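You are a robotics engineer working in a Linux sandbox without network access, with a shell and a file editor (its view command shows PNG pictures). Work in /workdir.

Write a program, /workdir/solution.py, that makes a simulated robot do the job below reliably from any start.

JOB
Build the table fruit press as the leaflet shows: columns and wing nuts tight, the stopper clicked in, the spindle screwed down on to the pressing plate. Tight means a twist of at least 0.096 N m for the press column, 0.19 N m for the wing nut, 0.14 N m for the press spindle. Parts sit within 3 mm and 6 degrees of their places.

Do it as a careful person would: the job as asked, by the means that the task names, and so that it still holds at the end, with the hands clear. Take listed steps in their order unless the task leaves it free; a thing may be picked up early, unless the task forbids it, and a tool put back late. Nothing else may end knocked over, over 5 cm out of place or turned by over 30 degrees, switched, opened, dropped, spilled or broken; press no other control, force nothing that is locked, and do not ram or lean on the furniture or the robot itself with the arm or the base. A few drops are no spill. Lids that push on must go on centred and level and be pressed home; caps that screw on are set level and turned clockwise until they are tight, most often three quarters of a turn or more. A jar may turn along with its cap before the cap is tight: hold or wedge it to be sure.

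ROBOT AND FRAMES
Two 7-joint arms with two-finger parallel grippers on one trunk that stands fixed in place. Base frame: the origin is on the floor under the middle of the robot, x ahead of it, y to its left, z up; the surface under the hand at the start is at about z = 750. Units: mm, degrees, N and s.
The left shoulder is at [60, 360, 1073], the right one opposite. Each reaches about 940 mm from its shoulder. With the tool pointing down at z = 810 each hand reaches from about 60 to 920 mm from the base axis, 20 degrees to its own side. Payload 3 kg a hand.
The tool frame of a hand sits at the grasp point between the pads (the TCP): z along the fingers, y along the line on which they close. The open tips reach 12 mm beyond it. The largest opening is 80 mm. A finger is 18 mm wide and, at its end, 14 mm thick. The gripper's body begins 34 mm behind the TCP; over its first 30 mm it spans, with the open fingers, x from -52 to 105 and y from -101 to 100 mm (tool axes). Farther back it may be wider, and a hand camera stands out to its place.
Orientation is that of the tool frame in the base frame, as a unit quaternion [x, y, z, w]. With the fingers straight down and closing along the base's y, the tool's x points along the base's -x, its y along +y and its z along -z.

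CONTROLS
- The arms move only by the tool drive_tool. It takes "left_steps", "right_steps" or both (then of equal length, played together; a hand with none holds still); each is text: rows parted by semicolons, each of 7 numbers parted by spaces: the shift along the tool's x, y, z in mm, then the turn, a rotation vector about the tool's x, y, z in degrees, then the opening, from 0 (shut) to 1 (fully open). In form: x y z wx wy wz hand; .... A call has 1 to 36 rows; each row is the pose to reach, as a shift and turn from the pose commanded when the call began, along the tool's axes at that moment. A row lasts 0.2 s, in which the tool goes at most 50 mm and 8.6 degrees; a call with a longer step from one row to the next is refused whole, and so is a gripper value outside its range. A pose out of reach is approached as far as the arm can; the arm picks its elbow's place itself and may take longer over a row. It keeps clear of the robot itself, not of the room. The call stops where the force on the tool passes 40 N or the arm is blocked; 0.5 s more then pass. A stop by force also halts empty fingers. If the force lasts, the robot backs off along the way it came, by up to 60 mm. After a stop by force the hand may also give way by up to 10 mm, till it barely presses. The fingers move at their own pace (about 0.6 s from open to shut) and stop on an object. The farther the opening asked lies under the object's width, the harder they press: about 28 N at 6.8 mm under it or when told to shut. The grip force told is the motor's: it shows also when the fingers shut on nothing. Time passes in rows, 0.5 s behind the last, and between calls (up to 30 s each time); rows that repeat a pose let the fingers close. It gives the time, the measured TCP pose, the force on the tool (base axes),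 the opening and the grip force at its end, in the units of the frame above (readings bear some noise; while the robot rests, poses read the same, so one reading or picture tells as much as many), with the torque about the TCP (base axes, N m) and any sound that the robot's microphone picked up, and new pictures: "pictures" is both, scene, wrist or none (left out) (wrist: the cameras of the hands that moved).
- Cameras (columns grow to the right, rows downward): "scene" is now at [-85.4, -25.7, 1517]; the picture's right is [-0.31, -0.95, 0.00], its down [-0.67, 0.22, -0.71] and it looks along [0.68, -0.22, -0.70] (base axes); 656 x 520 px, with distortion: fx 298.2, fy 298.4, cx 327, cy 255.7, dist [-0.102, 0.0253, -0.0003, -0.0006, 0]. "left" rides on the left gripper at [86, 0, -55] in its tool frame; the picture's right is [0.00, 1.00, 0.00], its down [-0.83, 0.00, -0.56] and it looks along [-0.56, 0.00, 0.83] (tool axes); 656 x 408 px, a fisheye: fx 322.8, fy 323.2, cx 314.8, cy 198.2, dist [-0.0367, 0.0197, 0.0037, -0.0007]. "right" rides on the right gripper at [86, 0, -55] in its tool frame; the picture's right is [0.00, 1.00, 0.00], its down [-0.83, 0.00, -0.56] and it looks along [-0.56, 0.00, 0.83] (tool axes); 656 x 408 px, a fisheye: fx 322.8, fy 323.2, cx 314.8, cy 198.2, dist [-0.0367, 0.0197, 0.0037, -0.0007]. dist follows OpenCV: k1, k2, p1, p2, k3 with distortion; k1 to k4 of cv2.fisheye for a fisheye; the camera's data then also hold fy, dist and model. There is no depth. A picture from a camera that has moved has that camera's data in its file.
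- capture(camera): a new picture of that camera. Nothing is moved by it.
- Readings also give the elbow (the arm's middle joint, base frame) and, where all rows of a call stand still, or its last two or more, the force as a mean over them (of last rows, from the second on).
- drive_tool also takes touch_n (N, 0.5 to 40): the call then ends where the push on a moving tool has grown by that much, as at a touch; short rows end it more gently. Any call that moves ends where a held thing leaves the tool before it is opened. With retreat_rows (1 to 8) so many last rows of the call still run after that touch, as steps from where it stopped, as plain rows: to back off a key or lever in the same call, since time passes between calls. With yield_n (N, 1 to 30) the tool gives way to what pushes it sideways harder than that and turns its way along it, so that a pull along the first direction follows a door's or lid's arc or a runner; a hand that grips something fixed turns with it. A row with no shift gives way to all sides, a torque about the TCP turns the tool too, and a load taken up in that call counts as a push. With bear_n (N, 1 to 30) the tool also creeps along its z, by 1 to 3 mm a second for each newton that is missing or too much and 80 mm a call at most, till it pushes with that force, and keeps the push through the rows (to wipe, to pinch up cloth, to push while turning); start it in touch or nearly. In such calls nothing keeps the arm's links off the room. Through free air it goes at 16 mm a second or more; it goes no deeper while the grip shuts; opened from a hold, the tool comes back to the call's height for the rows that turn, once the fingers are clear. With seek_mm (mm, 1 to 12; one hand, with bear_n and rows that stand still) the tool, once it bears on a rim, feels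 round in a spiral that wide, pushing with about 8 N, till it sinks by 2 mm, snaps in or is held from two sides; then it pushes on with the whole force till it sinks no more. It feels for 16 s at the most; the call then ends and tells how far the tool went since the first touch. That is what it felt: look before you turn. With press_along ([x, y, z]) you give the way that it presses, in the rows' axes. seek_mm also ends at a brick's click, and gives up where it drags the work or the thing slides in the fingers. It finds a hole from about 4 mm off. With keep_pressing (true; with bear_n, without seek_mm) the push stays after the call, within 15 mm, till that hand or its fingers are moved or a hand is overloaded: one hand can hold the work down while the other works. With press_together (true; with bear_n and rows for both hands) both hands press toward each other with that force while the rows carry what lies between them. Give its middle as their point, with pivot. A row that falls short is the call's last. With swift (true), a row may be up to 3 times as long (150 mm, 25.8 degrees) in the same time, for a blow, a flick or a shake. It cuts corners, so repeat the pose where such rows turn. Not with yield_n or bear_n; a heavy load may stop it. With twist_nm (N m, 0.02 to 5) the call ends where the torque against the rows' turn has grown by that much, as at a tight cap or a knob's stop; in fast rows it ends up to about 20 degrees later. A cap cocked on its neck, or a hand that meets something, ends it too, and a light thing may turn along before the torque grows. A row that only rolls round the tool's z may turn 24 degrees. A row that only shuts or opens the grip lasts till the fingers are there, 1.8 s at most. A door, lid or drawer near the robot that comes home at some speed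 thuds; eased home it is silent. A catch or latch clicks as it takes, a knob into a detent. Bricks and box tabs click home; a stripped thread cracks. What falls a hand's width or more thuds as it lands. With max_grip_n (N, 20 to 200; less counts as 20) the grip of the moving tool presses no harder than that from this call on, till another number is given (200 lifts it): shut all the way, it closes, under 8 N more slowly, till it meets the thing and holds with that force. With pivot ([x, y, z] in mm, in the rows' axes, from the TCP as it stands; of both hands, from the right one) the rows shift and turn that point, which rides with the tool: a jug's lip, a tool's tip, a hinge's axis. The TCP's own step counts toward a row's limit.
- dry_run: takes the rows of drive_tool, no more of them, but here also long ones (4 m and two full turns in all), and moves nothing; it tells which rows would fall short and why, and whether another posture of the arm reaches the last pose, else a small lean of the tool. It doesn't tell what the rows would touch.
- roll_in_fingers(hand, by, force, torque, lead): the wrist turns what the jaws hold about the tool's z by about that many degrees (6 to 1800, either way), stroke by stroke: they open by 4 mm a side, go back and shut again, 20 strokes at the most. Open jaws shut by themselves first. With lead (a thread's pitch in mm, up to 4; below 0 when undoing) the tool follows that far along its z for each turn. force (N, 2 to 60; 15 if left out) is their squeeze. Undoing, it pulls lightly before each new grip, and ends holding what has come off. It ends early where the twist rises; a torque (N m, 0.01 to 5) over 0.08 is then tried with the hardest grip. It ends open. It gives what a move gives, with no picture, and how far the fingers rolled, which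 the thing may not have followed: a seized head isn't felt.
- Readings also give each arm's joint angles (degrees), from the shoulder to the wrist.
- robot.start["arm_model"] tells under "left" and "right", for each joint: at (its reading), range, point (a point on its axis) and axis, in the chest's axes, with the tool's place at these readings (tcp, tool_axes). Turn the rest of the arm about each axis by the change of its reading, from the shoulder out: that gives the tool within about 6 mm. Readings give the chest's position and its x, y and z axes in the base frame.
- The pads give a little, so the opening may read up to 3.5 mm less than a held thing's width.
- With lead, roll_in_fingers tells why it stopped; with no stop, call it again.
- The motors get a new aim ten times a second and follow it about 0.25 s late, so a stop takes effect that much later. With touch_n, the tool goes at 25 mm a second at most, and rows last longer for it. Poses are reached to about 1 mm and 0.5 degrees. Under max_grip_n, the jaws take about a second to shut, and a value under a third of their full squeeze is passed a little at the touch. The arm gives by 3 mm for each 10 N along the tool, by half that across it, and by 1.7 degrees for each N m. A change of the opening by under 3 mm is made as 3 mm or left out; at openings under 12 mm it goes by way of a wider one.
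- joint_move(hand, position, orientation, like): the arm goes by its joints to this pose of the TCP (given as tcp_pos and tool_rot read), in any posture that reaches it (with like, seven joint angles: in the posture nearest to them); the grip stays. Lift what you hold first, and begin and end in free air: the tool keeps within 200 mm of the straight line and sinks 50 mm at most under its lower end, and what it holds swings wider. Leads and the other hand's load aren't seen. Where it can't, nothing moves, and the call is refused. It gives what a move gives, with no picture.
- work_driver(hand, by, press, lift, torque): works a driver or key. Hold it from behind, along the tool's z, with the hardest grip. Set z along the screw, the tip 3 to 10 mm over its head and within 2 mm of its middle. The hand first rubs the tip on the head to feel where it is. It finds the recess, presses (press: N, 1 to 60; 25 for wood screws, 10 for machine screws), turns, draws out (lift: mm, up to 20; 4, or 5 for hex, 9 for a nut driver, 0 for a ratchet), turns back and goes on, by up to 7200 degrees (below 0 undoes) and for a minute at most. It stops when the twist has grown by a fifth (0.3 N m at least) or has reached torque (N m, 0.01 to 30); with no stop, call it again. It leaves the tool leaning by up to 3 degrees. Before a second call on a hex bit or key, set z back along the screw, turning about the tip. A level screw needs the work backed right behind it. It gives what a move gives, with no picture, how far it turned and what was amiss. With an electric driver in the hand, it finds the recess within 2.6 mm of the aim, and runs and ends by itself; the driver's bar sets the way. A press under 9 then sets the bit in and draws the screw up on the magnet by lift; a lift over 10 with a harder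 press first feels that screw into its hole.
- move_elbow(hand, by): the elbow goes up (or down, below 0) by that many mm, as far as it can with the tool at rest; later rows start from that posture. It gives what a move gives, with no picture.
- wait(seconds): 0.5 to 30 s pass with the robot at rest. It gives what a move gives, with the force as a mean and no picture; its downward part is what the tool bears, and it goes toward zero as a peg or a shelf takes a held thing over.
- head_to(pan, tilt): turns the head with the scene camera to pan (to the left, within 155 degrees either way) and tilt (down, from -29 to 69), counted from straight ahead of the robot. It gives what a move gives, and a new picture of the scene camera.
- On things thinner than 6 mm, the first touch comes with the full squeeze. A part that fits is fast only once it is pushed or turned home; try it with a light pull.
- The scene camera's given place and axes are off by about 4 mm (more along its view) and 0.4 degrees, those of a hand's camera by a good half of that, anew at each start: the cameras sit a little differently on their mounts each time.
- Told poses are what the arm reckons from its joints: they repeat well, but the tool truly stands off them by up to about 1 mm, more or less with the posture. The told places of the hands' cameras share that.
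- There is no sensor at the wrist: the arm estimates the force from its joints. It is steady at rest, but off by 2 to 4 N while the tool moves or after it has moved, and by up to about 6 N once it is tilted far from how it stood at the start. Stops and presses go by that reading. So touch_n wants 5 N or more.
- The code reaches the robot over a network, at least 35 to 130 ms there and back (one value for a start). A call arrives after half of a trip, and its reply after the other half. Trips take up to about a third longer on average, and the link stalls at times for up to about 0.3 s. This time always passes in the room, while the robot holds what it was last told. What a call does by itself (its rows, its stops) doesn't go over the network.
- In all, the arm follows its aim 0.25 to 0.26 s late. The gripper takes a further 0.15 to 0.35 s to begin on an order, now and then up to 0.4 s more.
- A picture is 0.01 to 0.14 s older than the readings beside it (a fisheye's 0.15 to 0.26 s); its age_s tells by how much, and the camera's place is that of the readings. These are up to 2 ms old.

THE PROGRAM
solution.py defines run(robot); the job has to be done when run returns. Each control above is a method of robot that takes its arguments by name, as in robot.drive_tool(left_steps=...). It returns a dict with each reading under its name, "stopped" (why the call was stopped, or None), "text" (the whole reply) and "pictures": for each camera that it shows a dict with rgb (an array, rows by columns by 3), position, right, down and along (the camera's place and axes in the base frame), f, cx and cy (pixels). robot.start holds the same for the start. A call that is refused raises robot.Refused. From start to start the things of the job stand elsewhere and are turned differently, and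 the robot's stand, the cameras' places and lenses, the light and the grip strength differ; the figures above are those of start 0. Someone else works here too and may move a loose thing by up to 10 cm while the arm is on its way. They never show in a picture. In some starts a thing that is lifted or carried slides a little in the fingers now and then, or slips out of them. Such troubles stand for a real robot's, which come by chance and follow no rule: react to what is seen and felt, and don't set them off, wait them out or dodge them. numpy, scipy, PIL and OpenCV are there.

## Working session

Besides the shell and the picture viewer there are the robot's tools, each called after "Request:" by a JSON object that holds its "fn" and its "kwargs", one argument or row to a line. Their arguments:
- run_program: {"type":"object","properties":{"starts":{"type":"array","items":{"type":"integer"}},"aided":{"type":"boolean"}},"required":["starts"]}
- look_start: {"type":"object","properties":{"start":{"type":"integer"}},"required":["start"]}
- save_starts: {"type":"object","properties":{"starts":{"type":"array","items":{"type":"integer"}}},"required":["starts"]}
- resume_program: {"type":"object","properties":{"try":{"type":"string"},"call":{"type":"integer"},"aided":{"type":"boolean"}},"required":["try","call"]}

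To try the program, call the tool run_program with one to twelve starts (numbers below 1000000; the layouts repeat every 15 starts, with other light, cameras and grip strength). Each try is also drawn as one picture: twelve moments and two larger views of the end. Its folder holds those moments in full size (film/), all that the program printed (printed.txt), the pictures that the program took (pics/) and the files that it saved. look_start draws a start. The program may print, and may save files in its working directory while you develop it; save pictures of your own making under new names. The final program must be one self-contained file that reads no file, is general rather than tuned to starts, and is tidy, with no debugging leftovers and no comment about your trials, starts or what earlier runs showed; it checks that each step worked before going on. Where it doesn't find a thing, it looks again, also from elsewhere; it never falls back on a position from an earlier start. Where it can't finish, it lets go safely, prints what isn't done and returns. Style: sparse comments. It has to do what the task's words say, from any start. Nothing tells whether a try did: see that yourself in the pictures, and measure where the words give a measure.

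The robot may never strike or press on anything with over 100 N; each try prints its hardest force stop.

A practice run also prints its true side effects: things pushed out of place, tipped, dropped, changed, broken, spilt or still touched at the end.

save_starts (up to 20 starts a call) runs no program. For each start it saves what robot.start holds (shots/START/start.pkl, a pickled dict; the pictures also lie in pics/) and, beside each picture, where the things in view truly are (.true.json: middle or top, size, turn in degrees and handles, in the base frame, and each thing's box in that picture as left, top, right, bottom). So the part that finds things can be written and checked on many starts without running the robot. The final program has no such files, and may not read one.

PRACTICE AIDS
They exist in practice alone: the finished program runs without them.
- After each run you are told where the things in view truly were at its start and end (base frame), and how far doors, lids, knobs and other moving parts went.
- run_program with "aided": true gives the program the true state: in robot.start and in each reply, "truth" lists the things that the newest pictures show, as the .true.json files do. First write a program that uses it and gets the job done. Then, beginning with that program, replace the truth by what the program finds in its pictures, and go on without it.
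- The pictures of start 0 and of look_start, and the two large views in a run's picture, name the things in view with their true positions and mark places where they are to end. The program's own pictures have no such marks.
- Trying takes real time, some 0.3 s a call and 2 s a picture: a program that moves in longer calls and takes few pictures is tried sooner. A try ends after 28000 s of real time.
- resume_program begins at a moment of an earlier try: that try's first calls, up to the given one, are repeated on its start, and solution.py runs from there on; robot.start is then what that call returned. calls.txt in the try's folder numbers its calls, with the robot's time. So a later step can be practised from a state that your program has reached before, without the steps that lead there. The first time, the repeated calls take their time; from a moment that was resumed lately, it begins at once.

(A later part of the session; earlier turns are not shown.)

Request:
{"fn": "run_program", "kwargs": {
  "starts": [400,401,402,403,404,405,406,407,408,409,425,411]
}}

```text
start 400: the program ran to its end; ended at 1162 s after 722 calls; force stops 0; side effects: none; picture: runs/030_start400/film.png
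truly, at the start (base frame, mm): basket slat middle [552.0, 312.0, 808.0], turned 0.0 degrees; basket slat middle [552.0, 266.0, 808.0], turned 0.0 degrees; basket slat middle [552.0, 220.0, 808.0], turned 0.0 degrees; basket slat middle [552.0, 174.0, 808.0], turned 0.0 degrees; basket slat middle [552.0, 128.0, 808.0], turned 0.0 degrees; basket slat middle [608.0, 312.0, 808.0], turned 0.0 degrees; basket slat middle [608.0, 266.0, 808.0], turned 0.0 degrees; basket slat middle [608.0, 220.0, 808.0], turned 0.0 degrees; basket slat middle [608.0, 174.0, 808.0], turned 0.0 degrees; basket slat middle [608.0, 128.0, 808.0], turned 0.0 degrees; basket hoop middle [756.0, 310.0, 771.0], turned 47.0 degrees; pressing plate middle [777.0, -326.0, 811.0], turned 8.0 degrees; cross bar middle [780.0, -60.0, 783.0], turned -90.0 degrees; drain stopper middle [473.0, -429.0, 758.0], turned -162.0 degrees; press column middle [615.0, -250.0, 825.0], turned -90.0 degrees; press column middle [680.0, -250.0, 825.0], turned -90.0 degrees
truly, at the end (base frame, mm): basket slat middle [681.0, -59.0, 828.0], turned 0.0 degrees; basket slat middle [671.0, -88.0, 828.0], turned -36.0 degrees; basket slat middle [615.0, -106.0, 828.0], turned -108.0 degrees; basket slat middle [671.0, -30.0, 828.0], turned 36.0 degrees; basket slat middle [646.0, -11.0, 828.0], turned -108.0 degrees; basket slat middle [581.0, -58.0, 828.0], turned 0.0 degrees; basket slat middle [590.0, -88.0, 828.0], turned 35.0 degrees; basket slat middle [591.0, -29.0, 828.0], turned 144.0 degrees; basket slat middle [615.0, -11.0, 828.0], turned 108.0 degrees; basket slat middle [646.0, -106.0, 828.0], turned -72.0 degrees; basket hoop middle [632.0, -59.0, 864.0], turned 90.0 degrees; pressing plate middle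 [632.0, -59.0, 835.0], turned 22.0 degrees; cross bar middle [631.0, -59.0, 907.0], turned -90.0 degrees; drain stopper middle [560.0, -59.0, 799.0], turned 121.0 degrees; press column middle [630.0, -164.0, 862.0], turned -75.0 degrees; press column middle [631.0, 46.0, 862.0], turned -75.0 degrees
477 slat: it left the fingers
1046 spindle: it left the fingers
1162 The press is built.

start 401: the program ran to its end; ended at 1198 s after 788 calls; force stops 0; side effects: none; picture: runs/030_start401/film.png
truly, at the start (base frame, mm): basket slat middle [552.0, 262.0, 808.0], turned 0.0 degrees; basket slat middle [552.0, 216.0, 808.0], turned 0.0 degrees; basket slat middle [552.0, 170.0, 808.0], turned 0.0 degrees; basket slat middle [552.0, 124.0, 808.0], turned 0.0 degrees; basket slat middle [552.0, 78.0, 808.0], turned 0.0 degrees; basket slat middle [608.0, 262.0, 808.0], turned 0.0 degrees; basket slat middle [608.0, 216.0, 808.0], turned 0.0 degrees; basket slat middle [608.0, 170.0, 808.0], turned 0.0 degrees; basket slat middle [608.0, 124.0, 808.0], turned 0.0 degrees; basket slat middle [608.0, 78.0, 808.0], turned 0.0 degrees; basket hoop middle [825.0, 237.0, 771.0], turned -124.0 degrees; pressing plate middle [723.0, -419.0, 811.0], turned -151.0 degrees; cross bar middle [780.0, -110.0, 783.0], turned -90.0 degrees; drain stopper middle [587.0, -544.0, 758.0], turned -58.0 degrees; press column middle [615.0, -300.0, 825.0], turned -90.0 degrees; press column middle [680.0, -300.0, 825.0], turned -90.0 degrees
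truly, at the end (base frame, mm): basket slat middle [590.0, -140.0, 828.0], turned 36.0 degrees; basket slat middle [590.0, -82.0, 828.0], turned 144.0 degrees; basket slat middle [646.0, -64.0, 828.0], turned 72.0 degrees; basket slat middle [671.0, -82.0, 828.0], turned 36.0 degrees; basket slat middle [615.0, -64.0, 828.0], turned -72.0 degrees; basket slat middle [581.0, -110.0, 828.0], turned -1.0 degrees; basket slat middle [681.0, -111.0, 828.0], turned 0.0 degrees; basket slat middle [671.0, -140.0, 828.0], turned -36.0 degrees; basket slat middle [615.0, -158.0, 828.0], turned 72.0 degrees; basket slat middle [646.0, -159.0, 828.0], turned -72.0 degrees; basket hoop middle [632.0, -111.0, 864.0], turned -91.0 degrees; pressing plate middle [632.0, -111.0, 835.0], turned -125.0 degrees; cross bar middle [631.0, -111.0, 907.0], turned -90.0 degrees; drain stopper middle [560.0, -111.0, 799.0], turned 157.0 degrees; press column middle [630.0, -216.0, 862.0], turned -75.0 degrees; press column middle [631.0, -6.0, 862.0], turned -86.0 degrees
338 column: it does not sit right
1198 The press is built.

start 402: the program ran to its end; ended at 991 s after 664 calls; force stops 0; side effects: none; picture: runs/030_start402/film.png
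truly, at the start (base frame, mm): basket slat middle [552.0, 312.0, 808.0], turned 0.0 degrees; basket slat middle [552.0, 266.0, 808.0], turned 0.0 degrees; basket slat middle [552.0, 220.0, 808.0], turned 0.0 degrees; basket slat middle [552.0, 174.0, 808.0], turned 0.0 degrees; basket slat middle [552.0, 128.0, 808.0], turned 0.0 degrees; basket slat middle [608.0, 312.0, 808.0], turned 0.0 degrees; basket slat middle [608.0, 266.0, 808.0], turned 0.0 degrees; basket slat middle [608.0, 220.0, 808.0], turned 0.0 degrees; basket slat middle [608.0, 174.0, 808.0], turned 0.0 degrees; basket slat middle [608.0, 128.0, 808.0], turned 0.0 degrees; basket hoop middle [752.0, 245.0, 771.0], turned 78.0 degrees; pressing plate middle [793.0, -280.0, 811.0], turned -74.0 degrees; cross bar middle [780.0, -60.0, 783.0], turned -90.0 degrees; drain stopper middle [825.0, -50.0, 767.0], turned 14.0 degrees; press column middle [615.0, -250.0, 825.0], turned -90.0 degrees; press column middle [680.0, -250.0, 825.0], turned -90.0 degrees
truly, at the end (base frame, mm): basket slat middle [679.0, -60.0, 828.0], turned 0.0 degrees; basket slat middle [669.0, -90.0, 828.0], turned -36.0 degrees; basket slat middle [644.0, -13.0, 828.0], turned 72.0 degrees; basket slat middle [669.0, -31.0, 828.0], turned 36.0 degrees; basket slat middle [644.0, -108.0, 828.0], turned 108.0 degrees; basket slat middle [579.0, -60.0, 828.0], turned 0.0 degrees; basket slat middle [588.0, -90.0, 828.0], turned 36.0 degrees; basket slat middle [589.0, -31.0, 828.0], turned 144.0 degrees; basket slat middle [613.0, -108.0, 828.0], turned -108.0 degrees; basket slat middle [613.0, -13.0, 828.0], turned 108.0 degrees; basket hoop middle [630.0, -61.0, 864.0], turned 90.0 degrees; pressing plate middle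 [629.0, -60.0, 835.0], turned -72.0 degrees; cross bar middle [628.0, -61.0, 907.0], turned -90.0 degrees; drain stopper middle [558.0, -60.0, 799.0], turned 147.0 degrees; press column middle [629.0, -165.0, 862.0], turned -75.0 degrees; press column middle [629.0, 45.0, 862.0], turned -74.0 degrees
990 The press is built.

start 403: the program ran to its end; ended at 1448 s after 701 calls; force stops 0; side effects: none; picture: runs/030_start403/film.png
truly, at the start (base frame, mm): basket slat middle [602.0, 362.0, 808.0], turned 0.0 degrees; basket slat middle [602.0, 316.0, 808.0], turned 0.0 degrees; basket slat middle [602.0, 270.0, 808.0], turned 0.0 degrees; basket slat middle [602.0, 224.0, 808.0], turned 0.0 degrees; basket slat middle [602.0, 178.0, 808.0], turned 0.0 degrees; basket slat middle [658.0, 362.0, 808.0], turned 0.0 degrees; basket slat middle [658.0, 316.0, 808.0], turned 0.0 degrees; basket slat middle [658.0, 270.0, 808.0], turned 0.0 degrees; basket slat middle [658.0, 224.0, 808.0], turned 0.0 degrees; basket slat middle [658.0, 178.0, 808.0], turned 0.0 degrees; basket hoop middle [838.0, 385.0, 768.0], turned -88.0 degrees; pressing plate middle [658.0, -410.0, 811.0], turned 10.0 degrees; cross bar middle [830.0, -10.0, 783.0], turned -90.0 degrees; drain stopper middle [516.0, 66.0, 758.0], turned 159.0 degrees; press column middle [665.0, -200.0, 825.0], turned -90.0 degrees; press column middle [730.0, -200.0, 825.0], turned -90.0 degrees
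truly, at the end (base frame, mm): basket slat middle [731.0, -9.0, 828.0], turned 0.0 degrees; basket slat middle [640.0, -39.0, 828.0], turned 36.0 degrees; basket slat middle [640.0, 20.0, 828.0], turned 144.0 degrees; basket slat middle [665.0, 38.0, 828.0], turned -72.0 degrees; basket slat middle [729.0, 32.0, 805.0], turned 43.0 degrees; basket slat middle [630.0, -9.0, 828.0], turned 0.0 degrees; basket slat middle [721.0, -38.0, 828.0], turned -36.0 degrees; basket slat middle [665.0, -56.0, 828.0], turned -108.0 degrees; basket slat middle [696.0, 38.0, 828.0], turned 72.0 degrees; basket slat middle [696.0, -57.0, 828.0], turned -72.0 degrees; basket hoop middle [839.0, 385.0, 768.0], turned -88.0 degrees; pressing plate middle [658.0, -410.0, 811.0], turned 10.0 degrees; cross bar middle [830.0, -10.0, 783.0], turned -90.0 degrees; drain stopper middle [610.0, -9.0, 799.0], turned -134.0 degrees; press column middle [680.0, -114.0, 862.0], turned -75.0 degrees; press column middle [681.0, 96.0, 862.0], turned -75.0 degrees
469 slat: it left the fingers
577 slat: it does not sit right
942 slat: no hand gets at it
980 slat: no hand gets at it
1017 slat: no hand gets at it
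1081 slat: no hand gets at it
1157 slat: no hand gets at it
1194 slat: no hand gets at it
1232 slat: no hand gets at it
1269 slat: no hand gets at it
1306 slat: no hand gets at it
1374 slat: no hand gets at it
1411 slat: no hand gets at it
1444 Stopped: the slat could not be mounted
1447 Not done: slat, hoop, plate, bar, nut, nut, spindle

start 404: the program ran to its end; ended at 1183 s after 757 calls; force stops 0; side effects: none; picture: runs/030_start404/film.png
truly, at the start (base frame, mm): basket slat middle [602.0, 212.0, 808.0], turned 0.0 degrees; basket slat middle [602.0, 166.0, 808.0], turned 0.0 degrees; basket slat middle [602.0, 120.0, 808.0], turned 0.0 degrees; basket slat middle [602.0, 74.0, 808.0], turned 0.0 degrees; basket slat middle [602.0, 28.0, 808.0], turned 0.0 degrees; basket slat middle [658.0, 212.0, 808.0], turned 0.0 degrees; basket slat middle [658.0, 166.0, 808.0], turned 0.0 degrees; basket slat middle [658.0, 120.0, 808.0], turned 0.0 degrees; basket slat middle [658.0, 74.0, 808.0], turned 0.0 degrees; basket slat middle [658.0, 28.0, 808.0], turned 0.0 degrees; basket hoop middle [829.0, 198.0, 771.0], turned 163.0 degrees; pressing plate middle [809.0, -532.0, 811.0], turned 23.0 degrees; cross bar middle [830.0, -160.0, 783.0], turned -90.0 degrees; drain stopper middle [731.0, -387.0, 770.0], turned -3.0 degrees; press column middle [665.0, -350.0, 825.0], turned -90.0 degrees; press column middle [730.0, -350.0, 825.0], turned -90.0 degrees
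truly, at the end (base frame, mm): basket slat middle [641.0, -188.0, 828.0], turned 36.0 degrees; basket slat middle [731.0, -159.0, 828.0], turned 0.0 degrees; basket slat middle [721.0, -188.0, 828.0], turned -36.0 degrees; basket slat middle [696.0, -111.0, 828.0], turned -108.0 degrees; basket slat middle [665.0, -206.0, 828.0], turned -108.0 degrees; basket slat middle [631.0, -159.0, 828.0], turned 0.0 degrees; basket slat middle [641.0, -129.0, 828.0], turned 144.0 degrees; basket slat middle [721.0, -129.0, 828.0], turned 36.0 degrees; basket slat middle [696.0, -206.0, 828.0], turned -72.0 degrees; basket slat middle [665.0, -111.0, 828.0], turned 108.0 degrees; basket hoop middle [680.0, -158.0, 864.0], turned 91.0 degrees; pressing plate middle [682.0, -158.0, 835.0], turned 55.0 degrees; cross bar middle [681.0, -159.0, 907.0], turned -90.0 degrees; drain stopper middle [610.0, -159.0, 799.0], turned 165.0 degrees; press column middle [681.0, -54.0, 862.0], turned -60.0 degrees; press column middle [681.0, -264.0, 862.0], turned -75.0 degrees
1183 The press is built.

start 405: the program ran to its end; ended at 1709 s after 989 calls; force stops 0; side effects: tp column1 on the floor; picture: runs/030_start405/film.png
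truly, at the start (base frame, mm): basket slat middle [552.0, 162.0, 808.0], turned 0.0 degrees; basket slat middle [552.0, 116.0, 808.0], turned 0.0 degrees; basket slat middle [552.0, 70.0, 808.0], turned 0.0 degrees; basket slat middle [552.0, 24.0, 808.0], turned 0.0 degrees; basket slat middle [552.0, -22.0, 808.0], turned 0.0 degrees; basket slat middle [608.0, 162.0, 808.0], turned 0.0 degrees; basket slat middle [608.0, 116.0, 808.0], turned 0.0 degrees; basket slat middle [608.0, 70.0, 808.0], turned 0.0 degrees; basket slat middle [608.0, 24.0, 808.0], turned 0.0 degrees; basket slat middle [608.0, -22.0, 808.0], turned 0.0 degrees; basket hoop middle [763.0, 124.0, 771.0], turned -133.0 degrees; pressing plate middle [792.0, -420.0, 811.0], turned -8.0 degrees; cross bar middle [780.0, -210.0, 783.0], turned -90.0 degrees; drain stopper middle [513.0, -365.0, 770.0], turned -148.0 degrees; press column middle [615.0, -400.0, 825.0], turned -90.0 degrees; press column middle [680.0, -400.0, 825.0], turned -90.0 degrees
truly, at the end (base frame, mm): basket slat middle [552.0, 162.0, 808.0], turned 0.0 degrees; basket slat middle [552.0, 116.0, 808.0], turned 0.0 degrees; basket slat middle [552.0, 70.0, 808.0], turned 0.0 degrees; basket slat middle [552.0, 24.0, 808.0], turned 0.0 degrees; basket slat middle [552.0, -22.0, 808.0], turned 0.0 degrees; basket slat middle [608.0, 162.0, 808.0], turned 0.0 degrees; basket slat middle [608.0, 116.0, 808.0], turned 0.0 degrees; basket slat middle [608.0, 70.0, 808.0], turned 0.0 degrees; basket slat middle [608.0, 24.0, 808.0], turned 0.0 degrees; basket slat middle [608.0, -22.0, 808.0], turned 0.0 degrees; basket hoop middle [763.0, 124.0, 771.0], turned -133.0 degrees; pressing plate middle [792.0, -420.0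, 811.0], turned -8.0 degrees; cross bar middle [780.0, -210.0, 783.0], turned -90.0 degrees; drain stopper middle [559.0, -210.0, 799.0], turned 14.0 degrees; press column middle [630.0, -315.0, 862.0], turned -90.0 degrees; wing nut middle [706.0, -578.0, 772.0], turned -1.0 degrees
201 column: it does not go in
261 column, while laying it down: it does not go in
289 column, while laying it down: it does not go in
466 column: it is not to be found
649 column: it is not to be found
959 column: it is not to be found
1159 column: it is not to be found
1358 column: it is not to be found
1544 column: it is not to be found
1709 time cap

start 406: the program ran to its end; ended at 1045 s after 722 calls; force stops 2, the hardest at 40 N; side effects: none; picture: runs/030_start406/film.png
truly, at the start (base frame, mm): basket slat middle [552.0, 312.0, 808.0], turned 0.0 degrees; basket slat middle [552.0, 266.0, 808.0], turned 0.0 degrees; basket slat middle [552.0, 220.0, 808.0], turned 0.0 degrees; basket slat middle [552.0, 174.0, 808.0], turned 0.0 degrees; basket slat middle [552.0, 128.0, 808.0], turned 0.0 degrees; basket slat middle [608.0, 312.0, 808.0], turned 0.0 degrees; basket slat middle [608.0, 266.0, 808.0], turned 0.0 degrees; basket slat middle [608.0, 220.0, 808.0], turned 0.0 degrees; basket slat middle [608.0, 174.0, 808.0], turned 0.0 degrees; basket slat middle [608.0, 128.0, 808.0], turned 0.0 degrees; basket hoop middle [816.0, 263.0, 771.0], turned -120.0 degrees; pressing plate middle [699.0, -492.0, 807.0], turned 157.0 degrees; cross bar middle [780.0, -60.0, 783.0], turned -90.0 degrees; drain stopper middle [802.0, -231.0, 770.0], turned -19.0 degrees; press column middle [615.0, -250.0, 825.0], turned -90.0 degrees; press column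 middle [680.0, -250.0, 825.0], turned -90.0 degrees
truly, at the end (base frame, mm): basket slat middle [679.0, -61.0, 828.0], turned 0.0 degrees; basket slat middle [670.0, -90.0, 828.0], turned -36.0 degrees; basket slat middle [645.0, -14.0, 828.0], turned 72.0 degrees; basket slat middle [614.0, -109.0, 828.0], turned -108.0 degrees; basket slat middle [669.0, -32.0, 828.0], turned 36.0 degrees; basket slat middle [579.0, -61.0, 828.0], turned 0.0 degrees; basket slat middle [589.0, -91.0, 828.0], turned 36.0 degrees; basket slat middle [589.0, -32.0, 828.0], turned 144.0 degrees; basket slat middle [614.0, -14.0, 828.0], turned -72.0 degrees; basket slat middle [645.0, -109.0, 828.0], turned -72.0 degrees; basket hoop middle [630.0, -62.0, 864.0], turned -90.0 degrees; pressing plate middle [629.0, -62.0, 835.0], turned 152.0 degrees; cross bar middle [630.0, -62.0, 907.0], turned -90.0 degrees; drain stopper middle [558.0, -61.0, 799.0], turned 165.0 degrees; press column middle [629.0, -166.0, 862.0], turned -68.0 degrees; press column middle [629.0, 44.0, 862.0], turned -74.0 degrees
928 spindle: the fingers did not shut on it
1044 The press is built.

start 407: the program ran to its end; ended at 1046 s after 764 calls; force stops 0; side effects: none; picture: runs/030_start407/film.png
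truly, at the start (base frame, mm): basket slat middle [552.0, 262.0, 808.0], turned 0.0 degrees; basket slat middle [552.0, 216.0, 808.0], turned 0.0 degrees; basket slat middle [552.0, 170.0, 808.0], turned 0.0 degrees; basket slat middle [552.0, 124.0, 808.0], turned 0.0 degrees; basket slat middle [552.0, 78.0, 808.0], turned 0.0 degrees; basket slat middle [608.0, 262.0, 808.0], turned 0.0 degrees; basket slat middle [608.0, 216.0, 808.0], turned 0.0 degrees; basket slat middle [608.0, 170.0, 808.0], turned 0.0 degrees; basket slat middle [608.0, 124.0, 808.0], turned 0.0 degrees; basket slat middle [608.0, 78.0, 808.0], turned 0.0 degrees; basket hoop middle [790.0, 272.0, 769.0], turned -134.0 degrees; pressing plate middle [643.0, -485.0, 811.0], turned -165.0 degrees; cross bar middle [780.0, -110.0, 783.0], turned -90.0 degrees; drain stopper middle [725.0, -318.0, 770.0], turned 26.0 degrees; press column middle [615.0, -300.0, 825.0], turned -90.0 degrees; press column middle [680.0, -300.0, 825.0], turned -90.0 degrees
truly, at the end (base frame, mm): basket slat middle [589.0, -138.0, 828.0], turned 36.0 degrees; basket slat middle [670.0, -79.0, 828.0], turned 36.0 degrees; basket slat middle [670.0, -138.0, 828.0], turned -36.0 degrees; basket slat middle [614.0, -61.0, 828.0], turned 108.0 degrees; basket slat middle [645.0, -61.0, 828.0], turned 72.0 degrees; basket slat middle [580.0, -108.0, 828.0], turned 0.0 degrees; basket slat middle [680.0, -108.0, 828.0], turned 0.0 degrees; basket slat middle [589.0, -79.0, 828.0], turned -36.0 degrees; basket slat middle [645.0, -156.0, 828.0], turned -72.0 degrees; basket slat middle [614.0, -156.0, 828.0], turned 72.0 degrees; basket hoop middle [630.0, -108.0, 864.0], turned -90.0 degrees; pressing plate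 middle [630.0, -108.0, 835.0], turned -140.0 degrees; cross bar middle [629.0, -109.0, 907.0], turned -90.0 degrees; drain stopper middle [559.0, -108.0, 799.0], turned 147.0 degrees; press column middle [630.0, -213.0, 862.0], turned -67.0 degrees; press column middle [630.0, -3.0, 862.0], turned -70.0 degrees
1045 The press is built.

start 408: the program ran to its end; ended at 1672 s after 1098 calls; force stops 0; side effects: none; picture: runs/030_start408/film.png
truly, at the start (base frame, mm): basket slat middle [552.0, 212.0, 808.0], turned 0.0 degrees; basket slat middle [552.0, 166.0, 808.0], turned 0.0 degrees; basket slat middle [552.0, 120.0, 808.0], turned 0.0 degrees; basket slat middle [552.0, 74.0, 808.0], turned 0.0 degrees; basket slat middle [552.0, 28.0, 808.0], turned 0.0 degrees; basket slat middle [608.0, 212.0, 808.0], turned 0.0 degrees; basket slat middle [608.0, 166.0, 808.0], turned 0.0 degrees; basket slat middle [608.0, 120.0, 808.0], turned 0.0 degrees; basket slat middle [608.0, 74.0, 808.0], turned 0.0 degrees; basket slat middle [608.0, 28.0, 808.0], turned 0.0 degrees; basket hoop middle [792.0, 123.0, 771.0], turned 2.0 degrees; pressing plate middle [747.0, -505.0, 811.0], turned -152.0 degrees; cross bar middle [780.0, -160.0, 783.0], turned -90.0 degrees; drain stopper middle [806.0, -318.0, 770.0], turned 50.0 degrees; press column middle [615.0, -350.0, 825.0], turned -90.0 degrees; press column middle [680.0, -350.0, 825.0], turned -90.0 degrees
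truly, at the end (base frame, mm): basket slat middle [588.0, -190.0, 828.0], turned 36.0 degrees; basket slat middle [679.0, -160.0, 828.0], turned 0.0 degrees; basket slat middle [614.0, -208.0, 828.0], turned -108.0 degrees; basket slat middle [669.0, -131.0, 828.0], turned 36.0 degrees; basket slat middle [644.0, -208.0, 828.0], turned 108.0 degrees; basket slat middle [579.0, -160.0, 828.0], turned 0.0 degrees; basket slat middle [589.0, -131.0, 828.0], turned 144.0 degrees; basket slat middle [614.0, -113.0, 828.0], turned -72.0 degrees; basket slat middle [644.0, -113.0, 828.0], turned -108.0 degrees; basket slat middle [669.0, -190.0, 828.0], turned 144.0 degrees; basket hoop middle [629.0, -160.0, 864.0], turned 90.0 degrees; pressing plate middle [628.0, -159.0, 835.0], turned -131.0 degrees; cross bar middle [630.0, -160.0, 907.0], turned -90.0 degrees; drain stopper middle [558.0, -160.0, 799.0], turned -15.0 degrees; press column middle [629.0, -55.0, 862.0], turned -57.0 degrees; press column middle [629.0, -265.0, 862.0], turned -74.0 degrees
319 slat: it left the fingers
615 slat: it does not go in
641 slat: it is no longer where it was
952 bar: it does not sit right
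1027 bar: it left the fingers
1671 The press is built.

start 409: the program ran to its end; ended at 1156 s after 742 calls; force stops 0; side effects: none; picture: runs/030_start409/film.png
truly, at the start (base frame, mm): basket slat middle [552.0, 162.0, 808.0], turned 0.0 degrees; basket slat middle [552.0, 116.0, 808.0], turned 0.0 degrees; basket slat middle [552.0, 70.0, 808.0], turned 0.0 degrees; basket slat middle [552.0, 24.0, 808.0], turned 0.0 degrees; basket slat middle [552.0, -22.0, 808.0], turned 0.0 degrees; basket slat middle [608.0, 162.0, 808.0], turned 0.0 degrees; basket slat middle [608.0, 116.0, 808.0], turned 0.0 degrees; basket slat middle [608.0, 70.0, 808.0], turned 0.0 degrees; basket slat middle [608.0, 24.0, 808.0], turned 0.0 degrees; basket slat middle [608.0, -22.0, 808.0], turned 0.0 degrees; basket hoop middle [802.0, 165.0, 769.0], turned -39.0 degrees; pressing plate middle [720.0, -584.0, 811.0], turned 60.0 degrees; cross bar middle [780.0, -210.0, 783.0], turned -90.0 degrees; drain stopper middle [512.0, -139.0, 770.0], turned -137.0 degrees; press column middle [615.0, -400.0, 825.0], turned -90.0 degrees; press column middle [680.0, -400.0, 825.0], turned -90.0 degrees
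truly, at the end (base frame, mm): basket slat middle [679.0, -210.0, 828.0], turned 0.0 degrees; basket slat middle [589.0, -180.0, 828.0], turned -36.0 degrees; basket slat middle [614.0, -162.0, 828.0], turned -72.0 degrees; basket slat middle [669.0, -181.0, 828.0], turned 36.0 degrees; basket slat middle [644.0, -162.0, 828.0], turned 72.0 degrees; basket slat middle [579.0, -210.0, 828.0], turned 0.0 degrees; basket slat middle [589.0, -239.0, 828.0], turned 36.0 degrees; basket slat middle [613.0, -257.0, 828.0], turned -108.0 degrees; basket slat middle [669.0, -239.0, 828.0], turned -36.0 degrees; basket slat middle [644.0, -257.0, 828.0], turned -72.0 degrees; basket hoop middle [630.0, -210.0, 864.0], turned -90.0 degrees; pressing plate middle [629.0, -208.0, 835.0], turned 103.0 degrees; cross bar middle [628.0, -210.0, 907.0], turned -90.0 degrees; drain stopper middle [558.0, -210.0, 799.0], turned -163.0 degrees; press column middle [629.0, -315.0, 862.0], turned -84.0 degrees; press column middle [629.0, -105.0, 862.0], turned -75.0 degrees
1156 The press is built.

start 425: the program ran to its end; ended at 1209 s after 769 calls; force stops 0; side effects: none; picture: runs/030_start425/film.png
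truly, at the start (base frame, mm): basket slat middle [652.0, 212.0, 808.0], turned 0.0 degrees; basket slat middle [652.0, 166.0, 808.0], turned 0.0 degrees; basket slat middle [652.0, 120.0, 808.0], turned 0.0 degrees; basket slat middle [652.0, 74.0, 808.0], turned 0.0 degrees; basket slat middle [652.0, 28.0, 808.0], turned 0.0 degrees; basket slat middle [708.0, 212.0, 808.0], turned 0.0 degrees; basket slat middle [708.0, 166.0, 808.0], turned 0.0 degrees; basket slat middle [708.0, 120.0, 808.0], turned 0.0 degrees; basket slat middle [708.0, 74.0, 808.0], turned 0.0 degrees; basket slat middle [708.0, 28.0, 808.0], turned 0.0 degrees; basket hoop middle [827.0, 233.0, 771.0], turned 142.0 degrees; pressing plate middle [911.0, -512.0, 811.0], turned -164.0 degrees; cross bar middle [880.0, -160.0, 783.0], turned -90.0 degrees; drain stopper middle [750.0, -530.0, 770.0], turned -110.0 degrees; press column middle [715.0, -350.0, 825.0], turned -90.0 degrees; press column middle [780.0, -350.0, 825.0], turned -90.0 degrees
truly, at the end (base frame, mm): basket slat middle [714.0, -114.0, 828.0], turned 108.0 degrees; basket slat middle [689.0, -132.0, 828.0], turned -36.0 degrees; basket slat middle [770.0, -132.0, 828.0], turned 35.0 degrees; basket slat middle [745.0, -209.0, 828.0], turned -72.0 degrees; basket slat middle [770.0, -191.0, 828.0], turned -36.0 degrees; basket slat middle [680.0, -161.0, 828.0], turned 0.0 degrees; basket slat middle [689.0, -191.0, 828.0], turned 36.0 degrees; basket slat middle [780.0, -162.0, 828.0], turned 0.0 degrees; basket slat middle [714.0, -209.0, 828.0], turned -108.0 degrees; basket slat middle [745.0, -114.0, 828.0], turned 72.0 degrees; basket hoop middle [730.0, -161.0, 864.0], turned 90.0 degrees; pressing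 plate middle [731.0, -161.0, 835.0], turned 87.0 degrees; cross bar middle [730.0, -162.0, 907.0], turned -90.0 degrees; drain stopper middle [659.0, -161.0, 799.0], turned 135.0 degrees; press column middle [730.0, -56.0, 862.0], turned -60.0 degrees; press column middle [730.0, -266.0, 862.0], turned -65.0 degrees
1062 spindle: it left the fingers
1208 The press is built.

start 411: the program ran to its end; ended at 1041 s after 686 calls; force stops 0; side effects: none; picture: runs/030_start411/film.png
truly, at the start (base frame, mm): basket slat middle [552.0, 262.0, 808.0], turned 0.0 degrees; basket slat middle [552.0, 216.0, 808.0], turned 0.0 degrees; basket slat middle [552.0, 170.0, 808.0], turned 0.0 degrees; basket slat middle [552.0, 124.0, 808.0], turned 0.0 degrees; basket slat middle [552.0, 78.0, 808.0], turned 0.0 degrees; basket slat middle [608.0, 262.0, 808.0], turned 0.0 degrees; basket slat middle [608.0, 216.0, 808.0], turned 0.0 degrees; basket slat middle [608.0, 170.0, 808.0], turned 0.0 degrees; basket slat middle [608.0, 124.0, 808.0], turned 0.0 degrees; basket slat middle [608.0, 78.0, 808.0], turned 0.0 degrees; basket hoop middle [782.0, 284.0, 769.0], turned 29.0 degrees; pressing plate middle [798.0, -396.0, 811.0], turned 123.0 degrees; cross bar middle [780.0, -110.0, 783.0], turned -90.0 degrees; drain stopper middle [766.0, -589.0, 758.0], turned 132.0 degrees; press column middle [615.0, -300.0, 825.0], turned -90.0 degrees; press column middle [680.0, -300.0, 825.0], turned -90.0 degrees
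truly, at the end (base frame, mm): basket slat middle [588.0, -140.0, 828.0], turned 36.0 degrees; basket slat middle [589.0, -81.0, 828.0], turned 144.0 degrees; basket slat middle [669.0, -140.0, 828.0], turned -36.0 degrees; basket slat middle [613.0, -63.0, 828.0], turned -72.0 degrees; basket slat middle [644.0, -158.0, 828.0], turned -72.0 degrees; basket slat middle [579.0, -110.0, 828.0], turned 0.0 degrees; basket slat middle [679.0, -110.0, 828.0], turned 0.0 degrees; basket slat middle [644.0, -63.0, 828.0], turned 72.0 degrees; basket slat middle [613.0, -158.0, 828.0], turned -108.0 degrees; basket slat middle [669.0, -81.0, 828.0], turned -144.0 degrees; basket hoop middle [630.0, -111.0, 864.0], turned 90.0 degrees; pressing plate middle [629.0, -110.0, 835.0], turned 138.0 degrees; cross bar middle [629.0, -110.0, 907.0], turned -90.0 degrees; drain stopper middle [558.0, -110.0, 799.0], turned -46.0 degrees; press column middle [629.0, -215.0, 862.0], turned -75.0 degrees; press column middle [629.0, -5.0, 862.0], turned -74.0 degrees
1040 The press is built.
```

```bash
cd /workdir; ls; ls dev; ls -d */030* 2>/dev/null | head -20; cat dev/lg.sh; wc -l src/*.py
```

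```text
build.sh
dev
m_left.png
m_right.png
m_scene.png
mk.sh
pics
runs
shots
solution.py
src
src_ctx6
src_ctx7a
src_ctx8a
src_ctx9a
src_run015
src_run016
src_run018
src_run019
src_run026
src_run030
start0
v.png
v2.png
v3.png
cal.pkl
calib_try.py
camlib.py
dimfit.py
dl.py
e1.py
e2.py
ed.py
ev.py
expB.py
expC_body.py
expD_body.py
expT.py
kin.py
lay.py
lg.sh
lib0.py
mkres.py
mkworld.py
mock.py
scrA.py
sol.py
src_ctx4
strip.py
surv.py
t1.py
t10.py
t11.py
t12.py
t13.py
t14.py
t15.py
t16.py
t17.py
t18.py
t19.py
t2.py
t20.py
t21.py
t22.py
t23.py
t24.py
t25.py
t26.py
t27.py
t28.py
t29.py
t3.py
t30.py
t31.py
t32.py
t33.py
t34.py
t35.py
t36.py
t37.py
t38.py
t39.py
t4.py
t40.py
t41.py
t42.py
t43.py
t44.py
t45.py
t46.py
t47.py
t48.py
t49.py
t5.py
t50.py
t51.py
t52.py
t6.py
t7.py
t8.py
t9.py
tw.py
verb.py
world0.pkl
world1.pkl
world10.pkl
world11.pkl
world12.pkl
world13.pkl
world14.pkl
world2.pkl
world3.pkl
world4.pkl
world5.pkl
world6.pkl
world7.pkl
world8.pkl
world9.pkl
wrap.py
runs/030_start400
runs/030_start401
runs/030_start402
runs/030_start403
runs/030_start404
runs/030_start405
runs/030_start406
runs/030_start407
runs/030_start408
runs/030_start409
runs/030_start411
runs/030_start425
#!/bin/sh
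# lg.sh RUN from to  (call numbers)
awk -v a=${2:-0} -v b=${3:-99999} '$1>=a && $1<=b' runs/$1/log.txt | grep -v "\.capture\|every row is in reach\|stops so far" | sed 's/stopped in row \([0-9]*\) ([a-z]* hand): the /STOP\1 /; s/force on the tool changed by as much as was asked.*/touch/; s/torque grew by the amount asked.*/twist/; s/  */ /g; s/\[ /[/g; s/\. / /g; s/\.\]/]/g; s/-0 /0 /g' | cut -c1-${W:-170}
   298 src/10_motion.py
   144 src/20_shapes.py
   339 src/30_vision.py
   280 src/35_world.py
   327 src/40_plan.py
   681 src/50_job.py
  2069 total
```

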